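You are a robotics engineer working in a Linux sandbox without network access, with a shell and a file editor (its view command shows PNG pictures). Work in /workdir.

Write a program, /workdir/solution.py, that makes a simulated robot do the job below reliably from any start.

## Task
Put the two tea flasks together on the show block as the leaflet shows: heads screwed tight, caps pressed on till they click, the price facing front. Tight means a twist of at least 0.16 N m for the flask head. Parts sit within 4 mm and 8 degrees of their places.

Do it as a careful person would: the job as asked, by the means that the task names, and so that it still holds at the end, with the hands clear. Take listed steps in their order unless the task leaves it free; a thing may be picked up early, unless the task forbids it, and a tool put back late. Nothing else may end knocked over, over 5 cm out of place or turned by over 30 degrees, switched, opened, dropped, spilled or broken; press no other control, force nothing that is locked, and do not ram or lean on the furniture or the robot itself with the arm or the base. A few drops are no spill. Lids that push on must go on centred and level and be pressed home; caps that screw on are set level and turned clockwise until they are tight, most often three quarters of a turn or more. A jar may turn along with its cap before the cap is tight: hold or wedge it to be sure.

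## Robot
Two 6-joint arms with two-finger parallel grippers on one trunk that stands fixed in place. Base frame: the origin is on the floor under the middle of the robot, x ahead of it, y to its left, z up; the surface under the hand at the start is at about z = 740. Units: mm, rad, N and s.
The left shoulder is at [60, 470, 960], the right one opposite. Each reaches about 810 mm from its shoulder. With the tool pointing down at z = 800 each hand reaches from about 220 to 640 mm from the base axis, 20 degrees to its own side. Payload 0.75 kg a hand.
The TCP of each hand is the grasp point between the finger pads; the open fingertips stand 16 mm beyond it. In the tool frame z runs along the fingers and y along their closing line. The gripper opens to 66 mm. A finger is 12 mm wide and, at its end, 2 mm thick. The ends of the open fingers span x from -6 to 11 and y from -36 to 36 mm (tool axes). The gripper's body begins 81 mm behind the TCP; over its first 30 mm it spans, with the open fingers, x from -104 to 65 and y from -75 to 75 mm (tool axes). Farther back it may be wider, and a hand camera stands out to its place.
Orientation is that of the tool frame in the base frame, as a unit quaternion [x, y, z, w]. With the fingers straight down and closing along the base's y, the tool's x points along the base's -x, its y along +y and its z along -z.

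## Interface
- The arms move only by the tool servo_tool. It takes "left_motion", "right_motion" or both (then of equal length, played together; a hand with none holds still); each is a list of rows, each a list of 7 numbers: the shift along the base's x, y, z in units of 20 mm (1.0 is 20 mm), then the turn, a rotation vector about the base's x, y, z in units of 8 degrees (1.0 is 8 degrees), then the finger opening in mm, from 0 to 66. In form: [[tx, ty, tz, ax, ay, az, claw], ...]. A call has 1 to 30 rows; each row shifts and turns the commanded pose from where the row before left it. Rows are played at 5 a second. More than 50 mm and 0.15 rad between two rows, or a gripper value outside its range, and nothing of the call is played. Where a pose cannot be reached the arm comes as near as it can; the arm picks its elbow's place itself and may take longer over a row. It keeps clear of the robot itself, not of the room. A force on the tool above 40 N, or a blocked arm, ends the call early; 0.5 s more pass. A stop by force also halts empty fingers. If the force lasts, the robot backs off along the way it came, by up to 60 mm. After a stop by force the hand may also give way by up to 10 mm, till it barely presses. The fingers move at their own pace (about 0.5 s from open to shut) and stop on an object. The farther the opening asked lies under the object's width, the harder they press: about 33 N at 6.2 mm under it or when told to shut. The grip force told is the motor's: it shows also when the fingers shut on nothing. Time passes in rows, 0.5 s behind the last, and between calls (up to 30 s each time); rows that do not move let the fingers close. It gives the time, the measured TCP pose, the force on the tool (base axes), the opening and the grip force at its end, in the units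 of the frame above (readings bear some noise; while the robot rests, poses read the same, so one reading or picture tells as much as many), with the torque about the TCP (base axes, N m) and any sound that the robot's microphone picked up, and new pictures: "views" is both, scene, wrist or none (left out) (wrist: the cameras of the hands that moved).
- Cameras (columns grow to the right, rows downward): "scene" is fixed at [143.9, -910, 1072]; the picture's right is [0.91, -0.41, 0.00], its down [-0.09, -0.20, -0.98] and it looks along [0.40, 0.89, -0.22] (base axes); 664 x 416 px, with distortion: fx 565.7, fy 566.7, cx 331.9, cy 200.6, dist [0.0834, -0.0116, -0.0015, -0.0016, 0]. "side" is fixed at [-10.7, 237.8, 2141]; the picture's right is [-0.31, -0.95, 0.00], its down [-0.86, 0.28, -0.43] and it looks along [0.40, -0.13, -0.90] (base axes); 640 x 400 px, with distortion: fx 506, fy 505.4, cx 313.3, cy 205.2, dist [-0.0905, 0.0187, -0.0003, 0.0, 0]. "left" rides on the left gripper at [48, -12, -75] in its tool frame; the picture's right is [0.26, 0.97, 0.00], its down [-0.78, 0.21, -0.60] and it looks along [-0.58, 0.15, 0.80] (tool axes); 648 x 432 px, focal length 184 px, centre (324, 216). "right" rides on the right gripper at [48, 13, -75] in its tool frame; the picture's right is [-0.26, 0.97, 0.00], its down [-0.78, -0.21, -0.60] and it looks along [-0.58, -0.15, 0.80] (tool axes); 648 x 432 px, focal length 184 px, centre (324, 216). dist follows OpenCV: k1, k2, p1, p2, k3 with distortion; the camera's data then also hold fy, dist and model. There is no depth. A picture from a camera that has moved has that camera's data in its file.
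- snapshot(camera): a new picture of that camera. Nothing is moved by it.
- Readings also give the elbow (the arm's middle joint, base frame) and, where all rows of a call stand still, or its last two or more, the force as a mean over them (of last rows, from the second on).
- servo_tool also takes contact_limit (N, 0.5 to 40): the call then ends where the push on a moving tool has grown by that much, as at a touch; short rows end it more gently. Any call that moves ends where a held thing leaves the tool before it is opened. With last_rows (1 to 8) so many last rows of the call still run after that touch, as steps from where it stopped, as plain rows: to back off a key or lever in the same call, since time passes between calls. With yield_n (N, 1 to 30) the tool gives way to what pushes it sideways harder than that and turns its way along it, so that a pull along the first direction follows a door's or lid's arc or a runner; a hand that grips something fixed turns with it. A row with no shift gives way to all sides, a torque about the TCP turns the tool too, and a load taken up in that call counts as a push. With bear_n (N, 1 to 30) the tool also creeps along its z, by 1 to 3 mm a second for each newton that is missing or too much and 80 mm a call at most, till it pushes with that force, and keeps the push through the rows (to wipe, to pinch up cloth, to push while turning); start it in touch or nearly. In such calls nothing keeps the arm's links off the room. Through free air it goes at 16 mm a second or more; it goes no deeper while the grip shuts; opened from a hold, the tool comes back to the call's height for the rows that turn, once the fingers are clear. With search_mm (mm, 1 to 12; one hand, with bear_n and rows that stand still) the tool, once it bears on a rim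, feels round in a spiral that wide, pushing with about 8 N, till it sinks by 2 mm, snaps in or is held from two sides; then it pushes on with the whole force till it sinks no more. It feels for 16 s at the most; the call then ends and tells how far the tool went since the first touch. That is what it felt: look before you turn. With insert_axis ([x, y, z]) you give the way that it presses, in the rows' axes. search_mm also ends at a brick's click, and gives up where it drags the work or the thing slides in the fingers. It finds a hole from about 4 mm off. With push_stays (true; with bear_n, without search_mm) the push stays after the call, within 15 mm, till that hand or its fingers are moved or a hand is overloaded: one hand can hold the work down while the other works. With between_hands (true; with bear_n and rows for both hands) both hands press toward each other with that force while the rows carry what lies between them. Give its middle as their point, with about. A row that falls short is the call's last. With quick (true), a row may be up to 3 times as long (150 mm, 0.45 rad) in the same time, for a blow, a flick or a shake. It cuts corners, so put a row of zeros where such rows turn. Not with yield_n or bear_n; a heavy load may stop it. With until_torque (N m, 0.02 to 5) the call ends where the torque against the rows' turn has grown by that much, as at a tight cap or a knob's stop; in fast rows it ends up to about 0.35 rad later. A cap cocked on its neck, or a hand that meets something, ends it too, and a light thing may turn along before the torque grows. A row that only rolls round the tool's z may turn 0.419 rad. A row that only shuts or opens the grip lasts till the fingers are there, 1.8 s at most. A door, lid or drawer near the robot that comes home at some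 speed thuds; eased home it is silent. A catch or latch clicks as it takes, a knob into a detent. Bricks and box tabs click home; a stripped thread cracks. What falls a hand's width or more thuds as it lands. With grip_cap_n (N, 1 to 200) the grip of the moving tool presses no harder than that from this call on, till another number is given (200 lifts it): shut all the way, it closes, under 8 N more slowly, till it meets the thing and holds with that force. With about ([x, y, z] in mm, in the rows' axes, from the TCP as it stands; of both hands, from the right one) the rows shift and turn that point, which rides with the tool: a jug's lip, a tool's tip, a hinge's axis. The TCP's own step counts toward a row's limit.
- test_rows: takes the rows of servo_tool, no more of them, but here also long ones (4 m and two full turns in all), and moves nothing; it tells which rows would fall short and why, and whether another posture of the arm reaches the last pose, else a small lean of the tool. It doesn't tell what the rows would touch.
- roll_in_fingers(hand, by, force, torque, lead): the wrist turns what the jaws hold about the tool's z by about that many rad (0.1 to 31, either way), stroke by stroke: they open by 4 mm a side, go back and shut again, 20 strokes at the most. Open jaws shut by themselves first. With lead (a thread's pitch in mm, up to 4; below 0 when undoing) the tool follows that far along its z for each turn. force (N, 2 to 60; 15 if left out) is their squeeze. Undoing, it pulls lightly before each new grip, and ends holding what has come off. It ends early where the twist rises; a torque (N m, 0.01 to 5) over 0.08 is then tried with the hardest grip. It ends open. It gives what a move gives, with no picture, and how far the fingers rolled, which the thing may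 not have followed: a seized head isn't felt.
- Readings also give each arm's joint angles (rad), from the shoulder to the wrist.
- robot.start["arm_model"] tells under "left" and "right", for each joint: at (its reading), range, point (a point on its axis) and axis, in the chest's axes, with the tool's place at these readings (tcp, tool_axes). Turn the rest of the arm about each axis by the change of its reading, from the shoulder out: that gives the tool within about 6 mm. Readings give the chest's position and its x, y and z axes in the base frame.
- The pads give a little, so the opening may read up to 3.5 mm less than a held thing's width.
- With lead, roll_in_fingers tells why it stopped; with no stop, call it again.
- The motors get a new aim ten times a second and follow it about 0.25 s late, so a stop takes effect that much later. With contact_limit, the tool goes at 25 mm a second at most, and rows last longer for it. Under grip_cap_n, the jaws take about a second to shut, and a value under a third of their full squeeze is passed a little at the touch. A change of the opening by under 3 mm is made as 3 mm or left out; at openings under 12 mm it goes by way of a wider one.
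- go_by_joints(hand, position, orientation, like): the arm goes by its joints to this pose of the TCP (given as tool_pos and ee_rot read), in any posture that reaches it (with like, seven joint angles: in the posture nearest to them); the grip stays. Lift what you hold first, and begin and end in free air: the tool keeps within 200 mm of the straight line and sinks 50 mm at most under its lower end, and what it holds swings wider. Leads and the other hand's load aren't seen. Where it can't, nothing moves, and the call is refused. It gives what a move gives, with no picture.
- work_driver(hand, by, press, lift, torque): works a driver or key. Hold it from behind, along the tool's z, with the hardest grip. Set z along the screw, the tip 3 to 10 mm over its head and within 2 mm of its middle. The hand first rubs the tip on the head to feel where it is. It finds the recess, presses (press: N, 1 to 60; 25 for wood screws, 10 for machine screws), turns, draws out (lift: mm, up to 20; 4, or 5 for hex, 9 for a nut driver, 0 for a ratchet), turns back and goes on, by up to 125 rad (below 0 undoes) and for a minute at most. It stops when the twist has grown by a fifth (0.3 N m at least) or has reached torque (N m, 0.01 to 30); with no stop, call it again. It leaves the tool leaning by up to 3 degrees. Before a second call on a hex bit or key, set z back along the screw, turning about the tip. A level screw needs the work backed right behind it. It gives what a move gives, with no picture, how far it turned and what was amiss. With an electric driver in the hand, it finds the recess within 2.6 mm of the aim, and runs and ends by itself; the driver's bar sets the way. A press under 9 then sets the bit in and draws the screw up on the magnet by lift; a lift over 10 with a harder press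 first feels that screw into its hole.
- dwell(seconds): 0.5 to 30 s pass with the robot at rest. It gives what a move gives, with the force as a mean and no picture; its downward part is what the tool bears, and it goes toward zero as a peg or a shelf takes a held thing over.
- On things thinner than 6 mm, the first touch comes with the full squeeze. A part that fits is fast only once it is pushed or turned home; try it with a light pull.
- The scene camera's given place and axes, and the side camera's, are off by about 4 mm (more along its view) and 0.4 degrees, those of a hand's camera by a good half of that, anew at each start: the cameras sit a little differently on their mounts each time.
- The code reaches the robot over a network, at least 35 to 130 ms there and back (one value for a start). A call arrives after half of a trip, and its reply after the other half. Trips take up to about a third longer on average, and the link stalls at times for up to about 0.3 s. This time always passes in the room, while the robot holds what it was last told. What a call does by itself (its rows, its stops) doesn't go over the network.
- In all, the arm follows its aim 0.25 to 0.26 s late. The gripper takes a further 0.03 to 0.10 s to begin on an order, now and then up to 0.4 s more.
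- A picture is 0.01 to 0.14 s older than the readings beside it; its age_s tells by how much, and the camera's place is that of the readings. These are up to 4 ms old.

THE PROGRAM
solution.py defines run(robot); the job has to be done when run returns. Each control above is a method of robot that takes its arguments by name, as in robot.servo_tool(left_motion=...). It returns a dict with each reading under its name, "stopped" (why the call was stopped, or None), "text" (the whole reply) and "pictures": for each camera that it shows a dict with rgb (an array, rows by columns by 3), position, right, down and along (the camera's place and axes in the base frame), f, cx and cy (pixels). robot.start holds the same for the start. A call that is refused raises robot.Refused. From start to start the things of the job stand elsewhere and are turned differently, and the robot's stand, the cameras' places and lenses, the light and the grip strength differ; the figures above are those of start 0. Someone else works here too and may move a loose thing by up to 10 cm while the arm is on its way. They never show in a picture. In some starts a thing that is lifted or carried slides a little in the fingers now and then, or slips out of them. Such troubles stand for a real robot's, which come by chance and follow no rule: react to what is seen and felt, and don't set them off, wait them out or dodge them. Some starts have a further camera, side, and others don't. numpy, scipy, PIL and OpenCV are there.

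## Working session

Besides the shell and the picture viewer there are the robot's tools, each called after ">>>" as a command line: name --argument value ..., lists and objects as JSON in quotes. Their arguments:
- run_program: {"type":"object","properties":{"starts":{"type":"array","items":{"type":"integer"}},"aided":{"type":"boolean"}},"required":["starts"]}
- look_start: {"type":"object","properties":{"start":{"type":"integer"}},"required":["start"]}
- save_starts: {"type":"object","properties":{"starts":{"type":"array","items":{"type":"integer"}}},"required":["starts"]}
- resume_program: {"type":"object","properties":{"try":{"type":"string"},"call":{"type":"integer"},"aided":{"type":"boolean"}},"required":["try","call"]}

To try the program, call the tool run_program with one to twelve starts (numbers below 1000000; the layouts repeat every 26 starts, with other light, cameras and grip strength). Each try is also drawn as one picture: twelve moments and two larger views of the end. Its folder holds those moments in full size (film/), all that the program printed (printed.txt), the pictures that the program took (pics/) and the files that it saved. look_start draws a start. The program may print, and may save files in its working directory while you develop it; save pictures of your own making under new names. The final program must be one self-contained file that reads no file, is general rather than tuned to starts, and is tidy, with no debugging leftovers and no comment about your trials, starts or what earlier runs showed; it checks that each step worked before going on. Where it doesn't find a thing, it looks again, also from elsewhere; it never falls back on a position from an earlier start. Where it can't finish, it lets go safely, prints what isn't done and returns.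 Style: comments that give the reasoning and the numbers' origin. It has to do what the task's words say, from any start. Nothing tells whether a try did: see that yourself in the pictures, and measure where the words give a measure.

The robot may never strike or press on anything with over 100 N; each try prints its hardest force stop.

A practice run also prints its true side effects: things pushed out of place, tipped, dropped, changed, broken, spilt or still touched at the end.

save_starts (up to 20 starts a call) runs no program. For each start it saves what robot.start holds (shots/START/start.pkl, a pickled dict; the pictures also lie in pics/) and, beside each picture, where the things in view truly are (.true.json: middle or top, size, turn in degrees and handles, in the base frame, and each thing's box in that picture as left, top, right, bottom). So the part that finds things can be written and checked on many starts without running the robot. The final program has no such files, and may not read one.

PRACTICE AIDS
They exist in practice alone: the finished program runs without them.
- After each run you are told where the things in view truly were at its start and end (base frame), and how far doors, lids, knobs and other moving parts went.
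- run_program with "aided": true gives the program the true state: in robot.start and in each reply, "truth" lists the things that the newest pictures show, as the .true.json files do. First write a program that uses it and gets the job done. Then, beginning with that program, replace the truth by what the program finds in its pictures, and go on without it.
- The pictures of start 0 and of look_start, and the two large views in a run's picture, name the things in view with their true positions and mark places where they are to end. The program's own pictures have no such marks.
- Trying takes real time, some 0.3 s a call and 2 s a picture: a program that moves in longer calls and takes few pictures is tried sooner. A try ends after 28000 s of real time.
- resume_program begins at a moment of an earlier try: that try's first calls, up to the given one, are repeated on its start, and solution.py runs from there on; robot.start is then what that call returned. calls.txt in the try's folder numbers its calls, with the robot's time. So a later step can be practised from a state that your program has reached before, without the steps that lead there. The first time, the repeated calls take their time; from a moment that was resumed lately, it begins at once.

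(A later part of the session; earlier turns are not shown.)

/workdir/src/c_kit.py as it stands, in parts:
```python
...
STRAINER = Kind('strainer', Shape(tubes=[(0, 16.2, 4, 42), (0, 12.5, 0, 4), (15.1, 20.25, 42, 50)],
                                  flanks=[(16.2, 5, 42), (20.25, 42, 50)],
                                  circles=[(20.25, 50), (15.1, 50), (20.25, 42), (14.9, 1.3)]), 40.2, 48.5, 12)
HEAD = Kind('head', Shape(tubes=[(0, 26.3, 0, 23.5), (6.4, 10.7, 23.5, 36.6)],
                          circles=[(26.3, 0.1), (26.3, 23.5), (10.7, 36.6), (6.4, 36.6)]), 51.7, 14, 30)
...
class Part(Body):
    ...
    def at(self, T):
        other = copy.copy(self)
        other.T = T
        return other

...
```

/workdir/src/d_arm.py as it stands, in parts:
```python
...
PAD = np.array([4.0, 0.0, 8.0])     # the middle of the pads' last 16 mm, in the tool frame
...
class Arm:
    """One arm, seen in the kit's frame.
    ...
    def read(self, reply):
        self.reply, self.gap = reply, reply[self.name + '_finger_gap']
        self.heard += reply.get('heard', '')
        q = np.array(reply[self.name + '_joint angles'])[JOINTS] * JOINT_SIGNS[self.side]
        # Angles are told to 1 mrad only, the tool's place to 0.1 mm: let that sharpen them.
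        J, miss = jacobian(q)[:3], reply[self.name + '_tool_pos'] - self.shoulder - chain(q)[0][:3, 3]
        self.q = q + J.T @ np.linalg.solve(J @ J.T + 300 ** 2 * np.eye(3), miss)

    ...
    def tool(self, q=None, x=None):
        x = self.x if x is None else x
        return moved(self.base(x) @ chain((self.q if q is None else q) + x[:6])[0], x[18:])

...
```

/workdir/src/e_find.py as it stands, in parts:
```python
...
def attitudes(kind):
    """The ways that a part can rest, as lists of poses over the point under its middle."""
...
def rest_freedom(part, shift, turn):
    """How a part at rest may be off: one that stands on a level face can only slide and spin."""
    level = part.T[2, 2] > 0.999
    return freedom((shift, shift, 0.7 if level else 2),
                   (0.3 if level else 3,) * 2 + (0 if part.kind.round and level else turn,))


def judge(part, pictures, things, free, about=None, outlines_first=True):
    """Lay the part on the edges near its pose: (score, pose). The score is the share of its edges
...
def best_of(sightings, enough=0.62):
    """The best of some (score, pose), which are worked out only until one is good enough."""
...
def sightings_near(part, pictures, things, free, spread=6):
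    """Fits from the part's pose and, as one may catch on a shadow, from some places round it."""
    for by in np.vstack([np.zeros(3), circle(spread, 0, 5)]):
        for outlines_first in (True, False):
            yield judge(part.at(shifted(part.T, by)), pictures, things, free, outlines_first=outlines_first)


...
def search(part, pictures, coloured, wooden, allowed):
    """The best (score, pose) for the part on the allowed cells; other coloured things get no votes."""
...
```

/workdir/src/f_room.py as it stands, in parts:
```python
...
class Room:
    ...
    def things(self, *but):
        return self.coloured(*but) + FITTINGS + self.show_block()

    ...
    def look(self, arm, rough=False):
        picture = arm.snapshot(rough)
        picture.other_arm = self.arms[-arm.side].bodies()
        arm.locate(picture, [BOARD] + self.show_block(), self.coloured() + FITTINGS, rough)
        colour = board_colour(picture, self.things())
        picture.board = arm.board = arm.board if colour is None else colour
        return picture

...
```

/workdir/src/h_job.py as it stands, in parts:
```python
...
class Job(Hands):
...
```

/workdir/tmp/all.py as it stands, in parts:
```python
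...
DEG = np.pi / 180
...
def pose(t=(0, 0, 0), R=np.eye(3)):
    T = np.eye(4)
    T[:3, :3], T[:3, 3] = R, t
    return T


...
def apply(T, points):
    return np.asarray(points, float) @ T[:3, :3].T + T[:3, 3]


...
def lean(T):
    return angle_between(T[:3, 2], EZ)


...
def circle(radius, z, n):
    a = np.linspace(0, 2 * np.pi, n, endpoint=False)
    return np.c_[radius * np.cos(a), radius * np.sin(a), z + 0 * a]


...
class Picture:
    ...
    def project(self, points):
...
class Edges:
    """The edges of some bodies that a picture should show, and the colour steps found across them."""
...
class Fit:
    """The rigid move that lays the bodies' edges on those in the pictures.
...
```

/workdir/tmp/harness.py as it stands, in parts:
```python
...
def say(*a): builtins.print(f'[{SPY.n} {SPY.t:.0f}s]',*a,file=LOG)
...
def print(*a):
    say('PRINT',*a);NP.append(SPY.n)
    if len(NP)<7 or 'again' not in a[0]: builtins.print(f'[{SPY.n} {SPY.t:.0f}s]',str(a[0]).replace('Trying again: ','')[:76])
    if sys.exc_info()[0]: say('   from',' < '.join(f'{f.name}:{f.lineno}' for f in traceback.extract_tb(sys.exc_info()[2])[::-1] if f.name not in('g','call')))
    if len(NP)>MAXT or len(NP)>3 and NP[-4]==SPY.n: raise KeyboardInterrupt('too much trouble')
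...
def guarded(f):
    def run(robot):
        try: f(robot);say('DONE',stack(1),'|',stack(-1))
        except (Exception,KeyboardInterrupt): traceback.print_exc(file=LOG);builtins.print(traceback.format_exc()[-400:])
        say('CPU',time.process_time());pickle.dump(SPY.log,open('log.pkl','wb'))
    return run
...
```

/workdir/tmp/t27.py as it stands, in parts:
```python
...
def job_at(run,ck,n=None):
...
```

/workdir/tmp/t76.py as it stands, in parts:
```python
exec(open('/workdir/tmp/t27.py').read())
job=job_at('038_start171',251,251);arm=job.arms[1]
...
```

View /workdir/tmp/m.png

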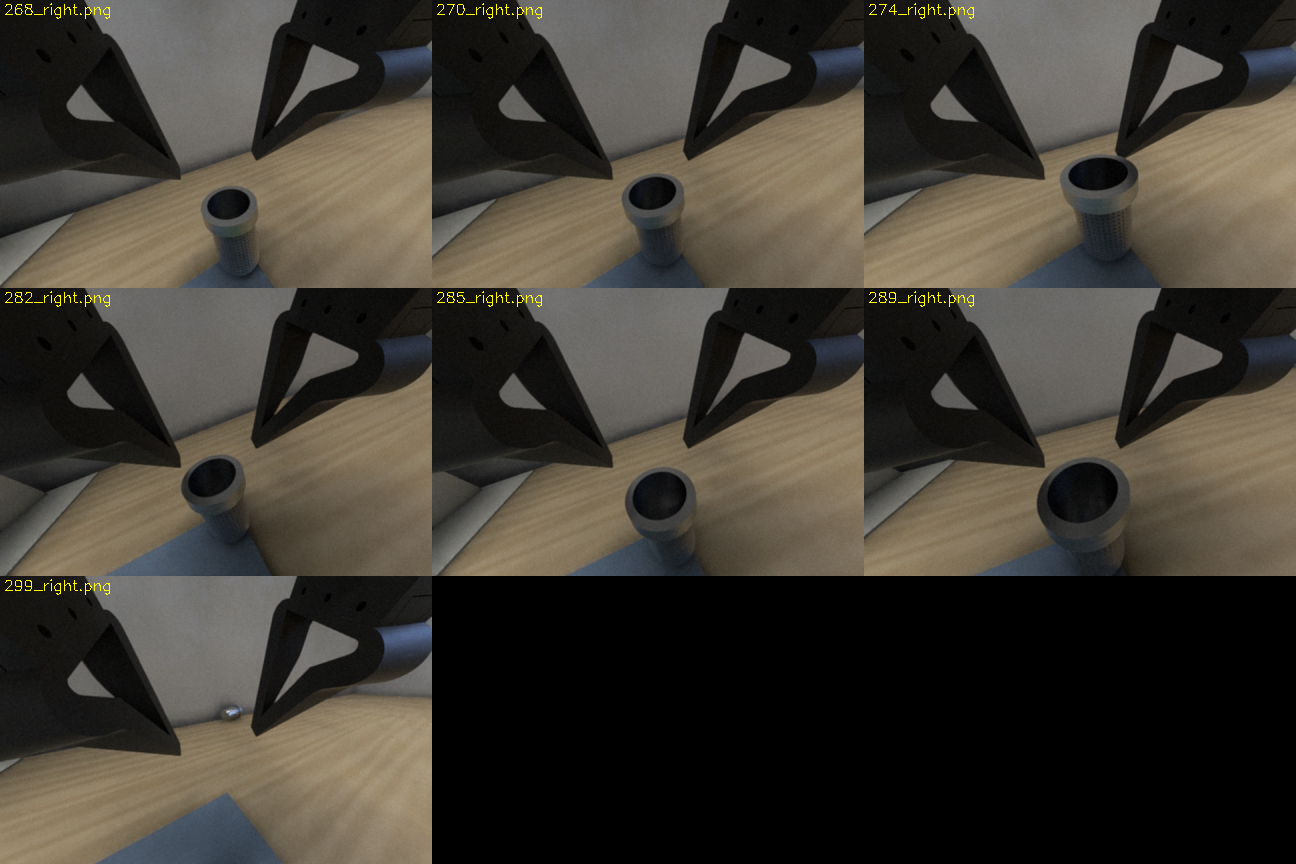

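```bash
cd /workdir; cat > tmp/t78.py <<'E'
import re,glob,numpy as np,collections
pads=collections.defaultdict(list)
for f in sorted(glob.glob('runs/03[0-8]_start*/dev.txt')):
    cur=None;last=None;ev=[];L=open(f).read().split('\n')
    for i,l in enumerate(L):
        m=re.search(r'== (\w+) ([a-z ]+?) (placed)? \[(.*)\]',l)
        if m:
            if not m[4]: last=None
            cur=m[2]
        m=re.search(r'held  ([\d.]+)/\d+ gap ([\d.]+) pad \[(.*?)\]',l)
        if m:
            p=np.array(m[3].split(),float)
            if last is None: pads[cur].append(np.r_[p,float(m[2])])
            elif abs(p[2]-last[2])>3.5: ev.append(f'{cur} {last[2]}>{p[2]}')
            last=p
        if 'left the tool' in l and '!' in l:
            ev.append(f"SLIP {cur} {re.search(r'row [0-9]+',l)[0]} {'lift' if last is None else 'later'}")
    if any('SLIP' in e for e in ev) or len(ev)>1: print(f.split('/')[1],ev[:9])
for k,v in pads.items(): print(k,len(v),np.percentile(v,[2,50,98],axis=0).round(1).T.tolist())
E
python3 tmp/t78.py; grep -n "PAD\b" src/d_arm.py | head -5; sed -n '/^PAD/,/^PALM/p' src/d_arm.py | head -40
```

```text
030_start79 ['SLIP head row 6 lift']
030_start84 ['SLIP boot row 8 later']
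030_start89 ['SLIP strainer row 9 lift']
031_start84 ['flask 69.2>80.3', 'boot 80.3>92.8', 'boot 19.6>24.7', 'boot 24.1>28.2']
032_start120 ['strainer 50.3>68.9', 'strainer 71.4>83.2', 'strainer 77.2>81.8']
036_start132 ['SLIP flask row 7 later', 'SLIP flask row 8 later']
036_start138 ['SLIP boot row 6 later']
037_start150 ['SLIP strainer row 12 lift', 'strainer 46.6>43.0']
037_start152 ['SLIP strainer row 5 later']
037_start155 ['SLIP boot row 6 lift']
038_start142 ['flask 63.3>57.6', 'flask 73.4>80.3']
038_start156 ['flask 67.2>73.7', 'SLIP strainer row 12 later', 'SLIP strainer row 8 later']
boot 148 [[-0.6, 0.7, 1.8], [-0.2, 0.0, 0.1], [18.6, 20.9, 23.0], [57.6, 58.3, 58.6]]
flask 154 [[-0.9, 0.8, 2.3], [-0.3, 0.0, 0.3], [67.2, 69.9, 71.8], [50.6, 51.2, 51.5]]
carry ring 137 [[-1.7, -0.3, 1.5], [-1.3, 0.0, 1.3], [2.1, 3.6, 11.4], [52.5, 53.1, 53.4]]
strainer 145 [[-4.7, 0.8, 3.1], [-0.4, 0.0, 0.5], [6.9, 48.0, 50.0], [31.9, 39.0, 39.8]]
head 129 [[-0.9, 0.5, 1.8], [-0.5, 0.0, 0.4], [11.8, 14.1, 16.3], [49.9, 50.5, 50.9]]
cap 116 [[-0.9, 1.1, 2.6], [-0.4, 0.0, 0.3], [9.9, 10.9, 12.1], [32.2, 32.8, 33.1]]
sign 55 [[-0.7, 0.9, 2.1], [-0.8, -0.4, 1.0], [32.5, 35.8, 41.2], [57.2, 57.5, 57.7]]
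17:PAD = np.array([4.0, 0.0, 8.0])     # the middle of the pads' last 16 mm, in the tool frame
255:            load = jacobian(aim + self.x[:6], PAD)[:3].T @ self.push / 1000
293:        origin = self.tool(q) @ pose(PAD)
294:        way = twist(T @ pose(PAD), origin)
296:        return self.follow([moved(origin, share * way) @ pose(-PAD) for share in shares], q)
PAD = np.array([4.0, 0.0, 8.0])     # the middle of the pads' last 16 mm, in the tool frame


def chain(q):
    """The tool's pose in the shoulder's frame, and each joint's axis and a point on it."""
    R, axes, frames = np.eye(3), [], []
    for angle, (i, j, k) in zip(q, [(0, 1, 2), (2, 0, 1), (2, 0, 1), (0, 1, 2), (2, 0, 1), (0, 1, 2)]):
        step = np.eye(3)
        step[i, i] = step[j, j] = np.cos(angle)
        step[j, i], step[i, j] = np.sin(angle), -np.sin(angle)
        axes.append(R[:, k])
        R = R @ step
        frames.append(R)
    elbow = frames[1] @ UPPER_ARM
    wrist = elbow + FOREARM * frames[2][:, 2]
    return pose(wrist + HAND * R[:, 2], R), np.array(axes), np.array([0 * elbow, 0 * elbow, elbow] + [wrist] * 3)


def jacobian(q, point=(0, 0, 0)):
    T, axes, origins = chain(q)
    return np.vstack([np.cross(axes, apply(T, point) - origins).T, axes.T])


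def postures(T):
    """The two elbow-up postures that give this tool pose; none where it is too far or too near."""
    wrist, upper = T[:3, 3] - HAND * T[:3, 2], np.linalg.norm(UPPER_ARM)
    reach, crank = np.linalg.norm(wrist), np.arctan2(UPPER_ARM[0], UPPER_ARM[2])
    if not 150 < reach < WRIST_REACH:
        return []
    bend = np.arccos((reach ** 2 - upper ** 2 - FOREARM ** 2) / (2 * upper * FOREARM))
    lean = (np.arctan2(np.hypot(*wrist[:2]), wrist[2])
            - np.arctan2(FOREARM * np.sin(bend), upper + FOREARM * np.cos(bend)))
    first = [heading(wrist), lean - crank, bend + crank]
    M = chain(first + [0, 0, 0])[0][:3, :3].T @ T[:3, :3]
    roll, pitch, spin = heading(M[:, 2]), np.arccos(M[2, 2].clip(-1, 1)), np.arctan2(M[2, 1], -M[2, 0])
    return [np.r_[first, roll, pitch, spin], np.r_[first, wrap(roll + np.pi), -pitch, wrap(spin + np.pi)]]


def usual_lag(q, way):
    """How far each joint's command leads it (rad) while it moves the given way: friction and sag, as measured."""
```

```bash
cd /workdir; cp solution.py tmp/final_040.py; cat > solution.py <<'E'
exec(open('/workdir/tmp/harness.py').read())
# look at the strainers only: log the truth after each call while one is being taken
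_adv0=Job.advance
def advance(s,part):
    if part.kind is HEAD: raise KeyboardInterrupt('far enough')
    return _adv0(s,part)
Job.advance=advance
_grip=Arm.grip
def grip(s,*a,**k):
    r=_grip(s,*a,**k);say('  grip',a,'gap',s.gap,'pad',apply(s.tool(),PAD));return r
Arm.grip=grip
run=guarded(whole)
E
sed -n '/def servo/,$p' src/d_arm.py
```

```text
    def servo(self, rows, **options):
        reply = self.call('servo_tool', **{self.name + '_motion': rows}, **options)
        cut_short = reply['stopped'] or next((key for key in reply if 'out of reach' in key), None)
        if cut_short:
            self.commanded(self.q)              # after a stop the command is the measured pose
            raise Stopped(f'the {self.name} arm stopped: {cut_short}')

    def grip(self, opening, force=None):
        """Work the fingers while the arm's command stays as it is; a gentle grip takes a second to shut."""
        self.opening = float(np.clip(opening, 0, OPEN))
        row = [0] * 6 + [self.opening]
        self.servo([row]) if force is None else self.servo([row] * 3, grip_cap_n=force)

    def follow(self, poses, q=None):
        """Postures through the poses, going on from the posture q; None where the arm cannot follow."""
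        q, path = self.q if q is None else q, []
        for T in poses:
            before, q = q, self.solve(T, q)
            if q is None or np.abs(q - before).max() > 0.5:
                return None
            path.append(q)
        return path

    def line(self, T, step=8.0, q=None):
        """Postures that lead the pads straight to where the pose T has them, slow at both ends."""
        origin = self.tool(q) @ pose(PAD)
        way = twist(T @ pose(PAD), origin)
        shares = eased(max(np.linalg.norm(way[:3]), 150 * np.linalg.norm(way[3:])) / step)
        return self.follow([moved(origin, share * way) @ pose(-PAD) for share in shares], q)

    def glide(self, T, step=8.0, **options):
        self.play(self.sure(self.line(T, step)), **options)

    def sure(self, path):
        if path is None:
            raise Trouble(f'the {self.name} arm cannot go that way')
        return path

    def near(self, T, point, within, q=None):
        """Whether the given point of the tool is where the pose T has it; height and tilt matter least."""
        miss = apply(T, point) - apply(self.tool(q), point)
        turn = np.linalg.norm(twist(T, self.tool(q))[3:])
        return np.hypot(*miss[:2]) < within and abs(miss[2]) < 2 + within and turn < (0.7 + within) * DEG

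    def nudge(self, T, point, shoulder=0):
        """The turn of the wrist's joints, and of the shoulder if asked, that best brings the point to its place."""
        weights = np.array([1, 1, 1 if shoulder else 0.15, 35, 35, 35])
        miss = np.r_[apply(T, point) - apply(self.tool(), point), twist(T, self.tool())[3:]]
        J = np.kron(np.eye(2), self.base()[:3, :3]) @ jacobian(self.q + self.x[:6], point)
        J = J * weights[:, None] * [0, shoulder, 0, 1, 1, 1]
        return np.linalg.solve(J.T @ J + 4 * np.eye(6), J.T @ (miss * weights))

    def dip(self, T):
        """Bring the pads a short way down without the waist and the elbow, whose stick and slip is worth 5 mm.
        Those two are commanded to the middle of their friction, where they stay put."""
        nudge = self.nudge(T, PAD, shoulder=1)
        slack = self.q + (usual_lag(self.q, np.ones(6)) + usual_lag(self.q, -np.ones(6))) / 2
        self.order = np.where([1, 0, 1, 0, 0, 0], slack, self.order)
        self.play([self.q + share * nudge for share in eased(5)])

    def settle(self, T, point=PAD, within=0.8):
        """Correct the pose. The wrist has little friction, so it takes up small misses alone; the
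        big joints stop true only after a run-up, so for a larger miss the hand comes down anew.
        The wrist follows its command to half a degree only, which is why this can take a few goes."""
        for _ in range(4):
            if self.near(T, point, within):
                return
            nudge = self.nudge(T, point)
            if self.near(T, point, 0.8 * within, self.q + nudge):
                self.play([self.q + share * nudge for share in (0.5, 0.9, 1)], free=False)
            else:
                rise = self.sure(self.line(shifted(T, 8 * EZ), 3))
                self.play(rise + self.sure(self.line(T, 3, rise[-1])))
        if not self.near(T, point, 4.5):
            raise Trouble(f'the {self.name} hand does not get to its place')


def eased(rows):
    """Shares of a way that takes this many rows at full speed; the slow end keeps the joints from coasting."""
    n = int(np.ceil(1.5 * rows)) + 1
    t = np.arange(1, n + 1) / n
    return t * t * (3 - 2 * t)


def swing(q0, q1, step=40.0):
    """Postures along the straight way in joint space."""
    longest = max(np.linalg.norm(jacobian(q) @ (q1 - q0) * np.repeat([1, 300], 3)) for q in (q0, (q0 + q1) / 2, q1))
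    return [q0 + share * (q1 - q0) for share in eased(max(longest, 150 * np.abs(q1 - q0).max()) / step)]
```

>>> run_program --starts '[221,152,150]' --aided true

```text
start 221: the program ran to its end; ended at 708 s after 322 calls; force stops 0; side effects: none; picture: runs/041_start221/film.png
truly, at the start (base frame, mm): flask boot middle [384.0, 105.0, 761.0], turned -1.0 degrees; tea flask middle [643.0, 150.0, 813.0], turned -90.0 degrees; tea strainer middle [669.0, 242.0, 773.0], turned 73.0 degrees; carry ring middle [484.0, 125.0, 759.0], turned 0.0 degrees; flask boot middle [499.0, -322.0, 761.0], turned -176.0 degrees; tea flask middle [661.0, -247.0, 813.0], turned -113.0 degrees; tea strainer middle [719.0, -471.0, 773.0], turned -121.0 degrees; carry ring middle [484.0, -225.0, 759.0], turned 0.0 degrees; price sign middle [428.0, -50.0, 772.0], turned -90.0 degrees; flask head middle [636.0, 315.0, 766.0], turned -173.0 degrees; spout cap middle [473.0, 320.0, 757.0], turned -90.0 degrees; flask head middle [643.0, -430.0, 766.0], turned -90.0 degrees; spout cap middle [486.0, -414.0, 757.0], turned -118.0 degrees; blue kit board middle [553.0, -50.0, 750.0], turned -90.0 degrees; show block middle [576.0, -50.0, 760.0], turned -90.0 degrees
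truly, at the end (base frame, mm): flask boot middle [593.0, 10.0, 773.0], turned 1.0 degrees; tea flask middle [594.0, 10.0, 829.0], turned -31.0 degrees; tea strainer middle [593.0, 11.0, 877.0], turned 126.0 degrees; carry ring middle [595.0, 22.0, 879.0], turned 87.0 degrees; flask boot middle [591.0, -110.0, 773.0], turned -166.0 degrees; tea flask middle [591.0, -110.0, 829.0], turned -103.0 degrees; tea strainer middle [590.0, -110.0, 877.0], turned -177.0 degrees; carry ring middle [590.0, -121.0, 879.0], turned -91.0 degrees; price sign middle [428.0, -50.0, 772.0], turned -90.0 degrees; flask head middle [636.0, 315.0, 766.0], turned -173.0 degrees; spout cap middle [473.0, 320.0, 757.0], turned -90.0 degrees; flask head middle [643.0, -430.0, 766.0], turned -90.0 degrees; spout cap middle [486.0, -414.0, 757.0], turned -118.0 degrees; show block middle [576.0, -50.0, 760.0], turned -90.0 degrees; blue kit board middle [553.0, -50.0, 750.0], turned -90.0 degrees; flask leaflet middle [833.0, -50.0, 873.0], turned -90.0 degrees
[241 430s] the fingers shut without the right strainer.
[257 482s] the right arm cannot go that way.
[281 583s] the right arm stopped: stopped in row 2 (right hand): the held thing left th
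ing>", line 110, in whole
  File "/workdir/src/h_job.py", line 473, in run
    job.work()
    ~~~~~~~~^^
  File "/workdir/src/h_job.py", line 426, in work
    self.advance(part)
    ~~~~~~~~~~~~^^^^^^
  File "solution.py", line 5, in advance
    if part.kind is HEAD: raise KeyboardInterrupt('far enough')
                          ^^^^^^^^^^^^^^^^^^^^^^^^^^^^^^^^^^^^^
KeyboardInterrupt: far enough

start 152: the program ran to its end; ended at 495 s after 263 calls; force stops 0; side effects: none; picture: runs/041_start152/film.png
truly, at the start (base frame, mm): flask boot middle [375.0, 334.0, 759.0], turned -61.0 degrees; tea flask middle [643.0, 250.0, 813.0], turned -90.0 degrees; tea strainer middle [778.0, 350.0, 758.0], turned -84.0 degrees; carry ring middle [484.0, 225.0, 759.0], turned 0.0 degrees; flask boot middle [379.0, -138.0, 760.0], turned 175.0 degrees; tea flask middle [633.0, -150.0, 813.0], turned 82.0 degrees; tea strainer middle [717.0, -256.0, 773.0], turned -70.0 degrees; carry ring middle [484.0, -125.0, 759.0], turned 0.0 degrees; price sign middle [428.0, 50.0, 772.0], turned -90.0 degrees; flask head middle [660.0, 418.0, 766.0], turned -95.0 degrees; spout cap middle [473.0, 420.0, 757.0], turned -90.0 degrees; flask head middle [634.0, -340.0, 766.0], turned -33.0 degrees; spout cap middle [473.0, -320.0, 757.0], turned -90.0 degrees; blue kit board middle [553.0, 50.0, 750.0], turned -90.0 degrees; show block middle [576.0, 50.0, 760.0], turned -90.0 degrees
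truly, at the end (base frame, mm): flask boot middle [592.0, 111.0, 773.0], turned -80.0 degrees; tea flask middle [592.0, 112.0, 829.0], turned -99.0 degrees; tea strainer middle [593.0, 112.0, 877.0], turned -75.0 degrees; carry ring middle [592.0, 123.0, 879.0], turned 91.0 degrees; flask boot middle [593.0, -9.0, 773.0], turned 32.0 degrees; tea flask middle [593.0, -8.0, 829.0], turned 93.0 degrees; tea strainer middle [593.0, -8.0, 877.0], turned -65.0 degrees; carry ring middle [594.0, -19.0, 879.0], turned -89.0 degrees; price sign middle [428.0, 50.0, 772.0], turned -90.0 degrees; flask head middle [660.0, 418.0, 766.0], turned -95.0 degrees; spout cap middle [473.0, 420.0, 757.0], turned -90.0 degrees; flask head middle [634.0, -340.0, 766.0], turned -33.0 degrees; spout cap middle [473.0, -320.0, 757.0], turned -90.0 degrees; show block middle [576.0, 51.0, 760.0], turned -90.0 degrees; blue kit board middle [553.0, 50.0, 750.0], turned -90.0 degrees; flask leaflet middle [834.0, 59.0, 873.0], turned -90.0 degrees
ing>", line 110, in whole
  File "/workdir/src/h_job.py", line 473, in run
    job.work()
    ~~~~~~~~^^
  File "/workdir/src/h_job.py", line 426, in work
    self.advance(part)
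    ~~~~~~~~~~~~^^^^^^
  File "solution.py", line 5, in advance
    if part.kind is HEAD: raise KeyboardInterrupt('far enough')
                          ^^^^^^^^^^^^^^^^^^^^^^^^^^^^^^^^^^^^^
KeyboardInterrupt: far enough

start 150: the program ran to its end; ended at 538 s after 306 calls; force stops 0; side effects: none; picture: runs/041_start150/film.png
truly, at the start (base frame, mm): flask boot middle [442.0, 81.0, 761.0], turned 101.0 degrees; tea flask middle [683.0, 166.0, 813.0], turned -49.0 degrees; tea strainer middle [607.0, 218.0, 773.0], turned -173.0 degrees; carry ring middle [534.0, 125.0, 759.0], turned 0.0 degrees; flask boot middle [445.0, -469.0, 761.0], turned 89.0 degrees; tea flask middle [693.0, -250.0, 813.0], turned -90.0 degrees; tea strainer middle [583.0, -416.0, 773.0], turned 75.0 degrees; carry ring middle [534.0, -225.0, 759.0], turned 0.0 degrees; price sign middle [478.0, -50.0, 772.0], turned -90.0 degrees; flask head middle [685.0, 366.0, 766.0], turned 22.0 degrees; spout cap middle [538.0, 350.0, 757.0], turned 144.0 degrees; flask head middle [676.0, -446.0, 766.0], turned -111.0 degrees; spout cap middle [523.0, -420.0, 757.0], turned -90.0 degrees; blue kit board middle [603.0, -50.0, 750.0], turned -90.0 degrees; show block middle [626.0, -50.0, 760.0], turned -90.0 degrees
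truly, at the end (base frame, mm): flask boot middle [642.0, 10.0, 773.0], turned 136.0 degrees; tea flask middle [641.0, 10.0, 829.0], turned 10.0 degrees; tea strainer middle [642.0, 9.0, 877.0], turned 168.0 degrees; carry ring middle [641.0, 20.0, 879.0], turned 91.0 degrees; flask boot middle [642.0, -109.0, 773.0], turned 119.0 degrees; tea flask middle [641.0, -109.0, 829.0], turned -80.0 degrees; tea strainer middle [641.0, -108.0, 877.0], turned 3.0 degrees; carry ring middle [641.0, -120.0, 879.0], turned -90.0 degrees; price sign middle [478.0, -50.0, 772.0], turned -90.0 degrees; flask head middle [685.0, 366.0, 766.0], turned 22.0 degrees; spout cap middle [538.0, 350.0, 757.0], turned 144.0 degrees; flask head middle [676.0, -446.0, 766.0], turned -111.0 degrees; spout cap middle [523.0, -420.0, 757.0], turned -90.0 degrees; show block middle [626.0, -50.0, 760.0], turned -90.0 degrees; blue kit board middle [603.0, -50.0, 750.0], turned -90.0 degrees; flask leaflet middle [883.0, -50.0, 873.0], turned -90.0 degrees
ing>", line 110, in whole
  File "/workdir/src/h_job.py", line 473, in run
    job.work()
    ~~~~~~~~^^
  File "/workdir/src/h_job.py", line 426, in work
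    self.advance(part)
    ~~~~~~~~~~~~^^^^^^
  File "solution.py", line 5, in advance
    if part.kind is HEAD: raise KeyboardInterrupt('far enough')
                          ^^^^^^^^^^^^^^^^^^^^^^^^^^^^^^^^^^^^^
KeyboardInterrupt: far enough
```

```bash
cd /workdir; cp tmp/final_040.py solution.py; awk -F'[][ ]' '$2>=228 && $2<=312' runs/041_start221/dev.txt | grep -v "plan.*cost.*XX" | cut -c1-175 | head -70
```

```text
[228 405s]  held  0.74/1 gap 38.6 pad [ 1.3  0.7 46.5] e-t [-2.2  1.1  0.2] tilt 0/1 z857
[229 406s]   grip (58.5,) gap 58.7 pad [ 17.9  59.3 900.1]
[231 408s]  seated left strainer True 0.80/1 (array([ 0.3, -0.2, -0.4]), np.float64(0.3)) bo(2,-0 z760 y1 t0) fl(3,-0 z764 y-31 t0) st(2,1 z852 y126 t0) ri(4,11 z876 y87 t0)
[231 408s] == right strainer  [] pics 80
[233 413s]  plan right right strainer to [ 15.2 -60.7 851.6] cost 1.7 tilt 70 world tilt 39 az -22 [ 0.8  9.7 10.3 -5.6  5.8  8.8]
[235 419s]  rest right strainer True 0.42/12 e-t [ 8.3 -2.5 -1.6] tilt 33/0 z748
[237 421s]  rest right strainer True 0.38/12 e-t [ 8.1 -3.4 -2.3] tilt 34/0 z748
[239 424s]  rest right strainer True 0.41/12 e-t [  9.6 -10.6  -3.6] tilt 33/0 z748
[241 430s]   grip (0, 12) gap 0.0 pad [ 164.6 -439.4  788.6]
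[241 430s] PRINT Trying again: the fingers shut without the right strainer.
[241 430s]    from pick:197 < fetch:59 < advance:379 < advance:6 < work:426
[242 432s]   grip (66.0,) gap 66.0 pad [ 164.8 -439.2  789. ]
[245 441s] == right strainer  [] pics 83
[247 442s]  spot right strainer True 0.62/70 e-t [ 35.5  -7.4 -16.4] tilt 90/0 z748
[247 442s] == right strainer  [] pics 84
[247 442s]  plan right right strainer to [-285.   -40.   756.2] cost 5.8 tilt 117 world tilt 27 az -13 [ 0.3 11.1  7.8 -1.7  7.9  3.7]
[247 442s]  plan right right strainer to [ 15.2 -60.7 851.6] cost 0.8 tilt 48 world tilt 38 az 0 [ 7.6 10.4 10.   4.2 15.9  6.8]
[247 442s]  plan right right strainer to [-281.7  -52.5  756.2] cost 3.4 tilt 114 world tilt 25 az -13 [-0.3 10.8  8.3  1.   7.8  2.1]
[247 442s]  plan right right strainer to [ 15.2 -60.7 851.6] cost 1.5 tilt 69 world tilt 17 az 30 [ 9.2  8.9 11.7  1.  13.3  3.8]
[249 468s]  rest right strainer True 0.37/12 e-t [ 30.6  -4.3 -17.1] tilt 91/0 z748
[251 470s]  rest right strainer True 0.47/12 e-t [ 32.5  -9.3 -18.3] tilt 96/0 z748
[255 480s]   settle 4 [-0.  -0.4  2.6] [-0.2  0.2 -0.1]
[257 482s]  rest right strainer True 0.49/12 e-t [ 32.2 -13.  -17.8] tilt 98/0 z748
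[257 482s] PRINT Trying again: the right arm cannot go that way.
[257 482s]    from sure:303 < glide:299 < pick:192 < fetch:80 < advance:379 < advance:6 < work:426
[258 483s]   grip (66.0,) gap 66.0 pad [ 147.1 -428.1  767.5]
[261 492s] == right strainer  [] pics 87
[261 492s]  plan right right strainer to [-281.7  -52.5  756.2] cost 7.7 tilt 120 world tilt 23 az -13 [-0.5 10.9  7.8  1.1  8.5  1.8]
[261 492s]  plan right right strainer to [ 15.2 -60.7 851.6] cost 1.5 tilt 69 world tilt 17 az 30 [ 9.2  9.  11.7  1.  13.3  3.8]
[261 492s]  plan right right strainer to [-272.5  -61.7  756.2] cost 1.2 tilt 126 world tilt 28 az -12 [ 0.1 10.8  8.6 -1.6  7.2  3.3]
[261 492s]  plan right right strainer to [ 15.2 -60.7 851.6] cost 1.5 tilt 69 world tilt 17 az 60 [10.   9.2 11.1 -0.2 13.8 -0.2]
[263 524s]  rest right strainer True 0.43/12 e-t [ 29.1  -9.8 -18.3] tilt 98/0 z748
[265 526s]  rest right strainer True 0.40/12 e-t [ 33.9 -15.9 -19.5] tilt 100/0 z748
[266 530s]   settle 1 [0.4 0.  2.2] [ 0.1 -0.1  0. ]
[268 532s]  rest right strainer False 0.32/12 e-t [ 33.9 -15.9 -19.5] tilt 100/0 z748
[268 532s]  spot right strainer False 0.46/149 
[269 537s] == right strainer  [] pics 90
[271 543s]  spot right strainer True 0.62/40 e-t [ 32.9  -7.5 -16. ] tilt 91/0 z748
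[271 543s] == right strainer  [] pics 91
[271 543s]  plan right right strainer to [-285.   -40.   756.2] cost 5.4 tilt 117 world tilt 26 az -12 [ 0.2 10.9  8.2 -1.5  7.8  3.4]
[271 543s]  plan right right strainer to [ 15.2 -60.7 851.6] cost 0.8 tilt 48 world tilt 38 az 0 [ 7.6 10.4 10.   4.2 15.9  6.8]
[271 543s]  plan right right strainer to [-281.7  -52.5  756.2] cost 2.8 tilt 129 world tilt 38 az -12 [ 0.2 11.2  8.4 -2.9  5.3  4.5]
[271 543s]  plan right right strainer to [ 15.2 -60.7 851.6] cost 1.5 tilt 69 world tilt 17 az 30 [ 9.2  8.9 11.7  1.  13.3  3.8]
[273 567s]  rest right strainer True 0.41/12 e-t [ 28.8 -12.7 -19. ] tilt 91/0 z748
[275 569s]   look 0.48 [ 0.1 -0.   0.1]
[275 569s]  rest right strainer True 0.39/12 e-t [ 28.6 -18.1 -18. ] tilt 93/0 z748
[277 574s]   settle 2 [ 0.4 -0.3  0.5] [-0.1 -0.6 -0.2]
[279 576s]   look 0.38 [0. 0. 0.]
[279 576s]  rest right strainer True 0.47/12 e-t [ 31.8 -23.8 -17.9] tilt 92/0 z748
[281 583s]    ! servo_tool stopped in row 2 (right hand): the held thing left the tool; the commanded pose is now the measured one []
[281 583s] PRINT Trying again: the right arm stopped: stopped in row 2 (right hand): the held thing left the tool; the commanded pose is now the measured one.
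[281 583s]    from servo:273 < grip:279 < grip:10 < pick:194 < fetch:80 < advance:379 < advance:6 < work:426
[282 584s]   grip (66.0,) gap 66.0 pad [ 184.2 -464.9  758.6]
[285 593s] == right strainer  [] pics 94
[285 593s]  plan right right strainer to [-285.   -40.   756.2] cost 6.9 tilt 117 world tilt 25 az -12 [-0.1 11.1  7.7 -1.3  8.2  3. ]
[285 593s]  plan right right strainer to [ 15.2 -60.7 851.6] cost 0.8 tilt 48 world tilt 38 az 0 [ 7.6 10.4 10.   4.2 15.9  6.8]
[285 593s]  plan right right strainer to [-281.7  -52.5  756.2] cost 4.6 tilt 120 world tilt 29 az -13 [-0.6 10.1  9.9  1.2  6.3  1.5]
[285 593s]  plan right right strainer to [ 15.2 -60.7 851.6] cost 1.5 tilt 69 world tilt 17 az 30 [ 9.2  9.  11.7  1.  13.3  3.8]
[285 593s]  plan right right strainer to [-272.5  -61.7  756.2] cost 1.3 tilt 126 world tilt 34 az -12 [ 0.  10.1 10.3 -2.5  5.2  4.2]
[285 593s]  plan right right strainer to [ 15.2 -60.7 851.6] cost 1.5 tilt 69 world tilt 17 az 60 [10.   9.2 11.1 -0.2 13.8 -0.2]
[287 628s]  rest right strainer False 0.11/12 e-t [79.8 25.2 -2.9] tilt 92/84 z731
[287 628s]  spot right strainer False 0.39/125 
[288 633s] == right strainer  [] pics 95
[290 638s]  spot right strainer False 0.41/50 
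[292 643s]  spot right strainer True 0.65/54 e-t [ 0.6  0.9 -0.1] tilt 83/84 z731
[292 643s] == right strainer  [] pics 97
[292 643s]  plan right right strainer to [ 15.2 -60.7 851.6] cost 3.4 tilt 69 world tilt 18 az -89 [-2.3 10.2  9.3  3.1 10.6 12. ]
[294 661s]  rest right strainer True 0.53/12 e-t [0.2 2.  0.3] tilt 85/84 z731
[296 663s]  rest right strainer True 0.54/12 e-t [0.2 2.  0.2] tilt 85/84 z731
[298 666s]   settle 2 [-0.9 -0.4 -0.6] [-0.4 -0.2  0.2]
```

```bash
cd /workdir; grep "spot.*strainer" runs/041_start221/dev.txt | head -3; cat > tmp/t79.py <<'E'
exec(open('/workdir/tmp/t27.py').read())
ims=[]
for ck,n in ((233,235),(233,239),(245,247),(269,271)):
    job=job_at('041_start221',ck,n);arm=job.arms[-1];p=job.parts[STRAINER,-1];was=p.T
    pic=job.look(arm);things=job.things(p)
    tr=pose((143.5,-421,748))
    for nm,T in (('true',tr),('was',was),('lying',pose((179,-428,740))@attitudes(STRAINER)[1][23])):
        if T is None: continue
        g=p.at(T);f=Fit([pic],[g],things,g.middle,rest_freedom(g,3,4),((8,True),(3,False)))
        sc,TT=best_of(sightings_near(g,[pic],things,rest_freedom(g,3,4),6),1)
        print(n,nm,f'edges {f.total/(f.count+10):.2f} n {f.count}',f'judge {judge(g,[pic],things,rest_freedom(g,3,4))[0]:.2f} best {sc:.2f}',TT[:3,3],round(lean(TT)/DEG))
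        if nm!='lying' or n>240:
            uv=pic.project(Edges(pic,[p.at(TT)],things).points);c=pic.project(apply(tr,[(0,0,25)]))[0].astype(int);r=int(max(28,7000/np.linalg.norm(pic.eye-tr[:3,3])))
            im=cv2.resize(pic.rgb[c[1]-r:c[1]+r,c[0]-r:c[0]+r,::-1],(300,300),interpolation=cv2.INTER_CUBIC);im=np.clip(im*1.5,0,255).astype(np.uint8)
            for u,v in (uv-c+r+.5)*150/r: cv2.circle(im,(int(u),int(v)),1,(255,0,255),-1)
            im=im[::-1,::-1].copy();cv2.putText(im,f'{n} {nm} {sc:.2f}',(3,14),0,.5,(0,255,255));ims.append(im)
while len(ims)%4: ims.append(ims[0]*0)
cv2.imwrite('tmp/m.png',np.vstack([np.hstack(ims[k:k+4]) for k in range(0,len(ims),4)]))
E
python3 tmp/t79.py
```

```text
[22 40s]  spot left strainer True 0.72/1 e-t [-0.3  0.2 -0.2] tilt 0/0 z748
[22 40s]  spot right strainer True 0.55/113 e-t [ 2.3 -1.1 -1.2] tilt 31/0 z748
[205 360s]  spot left strainer False 0.31/61 Traceback (most recent call last):
  File "/workdir/tmp/t79.py", line 4, in <module>
    job=job_at('041_start221',ck,n);arm=job.arms[-1];p=job.parts[STRAINER,-1];was=p.T
  File "<string>", line 5, in job_at
FileNotFoundError: [Errno 2] No such file or directory: '/workdir/runs/041_start221/ck/233.pkl'
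```

View /workdir/tmp/m.png

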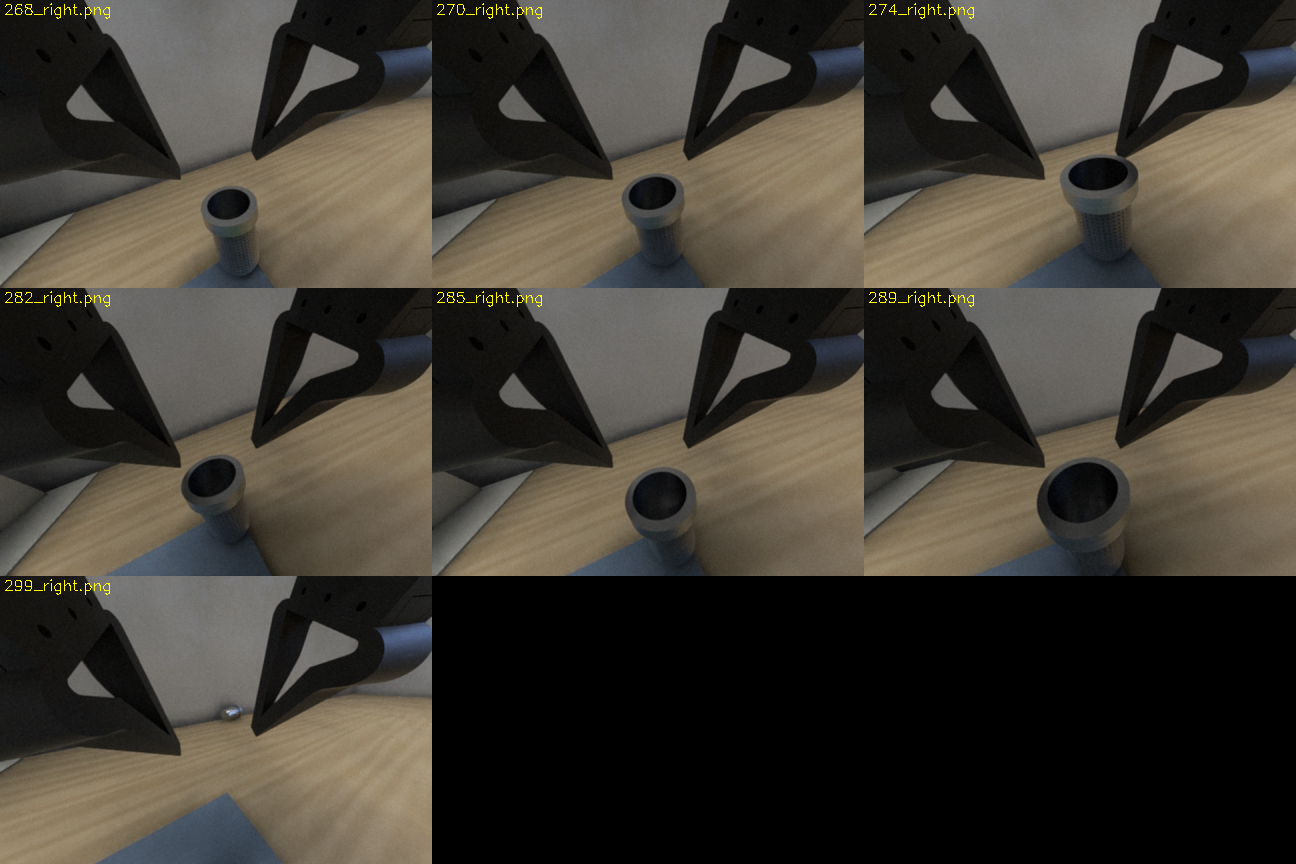

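```bash
cd /workdir; sed -i 's/(233,235),(233,239)/(231,235),(231,239)/' tmp/t79.py; python3 tmp/t79.py && echo ok
```

```text
235 true edges 0.78 n 163 judge 0.78 best 0.78 [ 143.4  -420.97  747.23] 0Traceback (most recent call last):
  File "/workdir/tmp/t79.py", line 13, in <module>
    uv=pic.project(Edges(pic,[p.at(TT)],things).points);c=pic.project(apply(tr,[(0,0,25)]))[0].astype(int);r=int(max(28,7000/np.linalg.norm(pic.eye-tr[:3,3])))
                   ~~~~~^^^^^^^^^^^^^^^^^^^^^^^
TypeError: Edges.__init__() missing 1 required positional argument: 'reach'
```

```bash
cd /workdir; sed -i 's/Edges(pic,\[p.at(TT)\],things)/Edges(pic,[p.at(TT)],things,1)/' tmp/t79.py; python3 tmp/t79.py && echo ok
```

```text
235 true edges 0.78 n 163 judge 0.78 best 0.78 [ 143.4  -420.97  747.23] 0
235 was edges 0.37 n 187 judge 0.37 best 0.40 [ 139.2  -418.    750.49] 33
235 lying edges 0.25 n 143 judge 0.25 best 0.37 [ 148.91 -424.19  756.51] 88
239 true edges 0.75 n 211 judge 0.75 best 0.75 [ 143.44 -420.94  747.18] 0
239 was edges 0.38 n 167 judge 0.38 best 0.39 [ 139.72 -419.48  748.83] 32
239 lying edges 0.43 n 183 judge 0.43 best 0.45 [ 150.05 -424.03  756.68] 87
247 true edges 0.35 n 82 judge 0.35 best 0.46 [ 133.04 -422.04  747.46] 0
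247 lying edges 0.36 n 66 judge 0.36 best 0.53 [ 145.69 -423.53  754.43] 88
271 true edges 0.27 n 82 judge 0.27 best 0.42 [ 133.3  -424.28  747.6 ] 0
271 lying edges 0.32 n 66 judge 0.32 best 0.44 [ 145.01 -426.64  753.36] 87
ok
```

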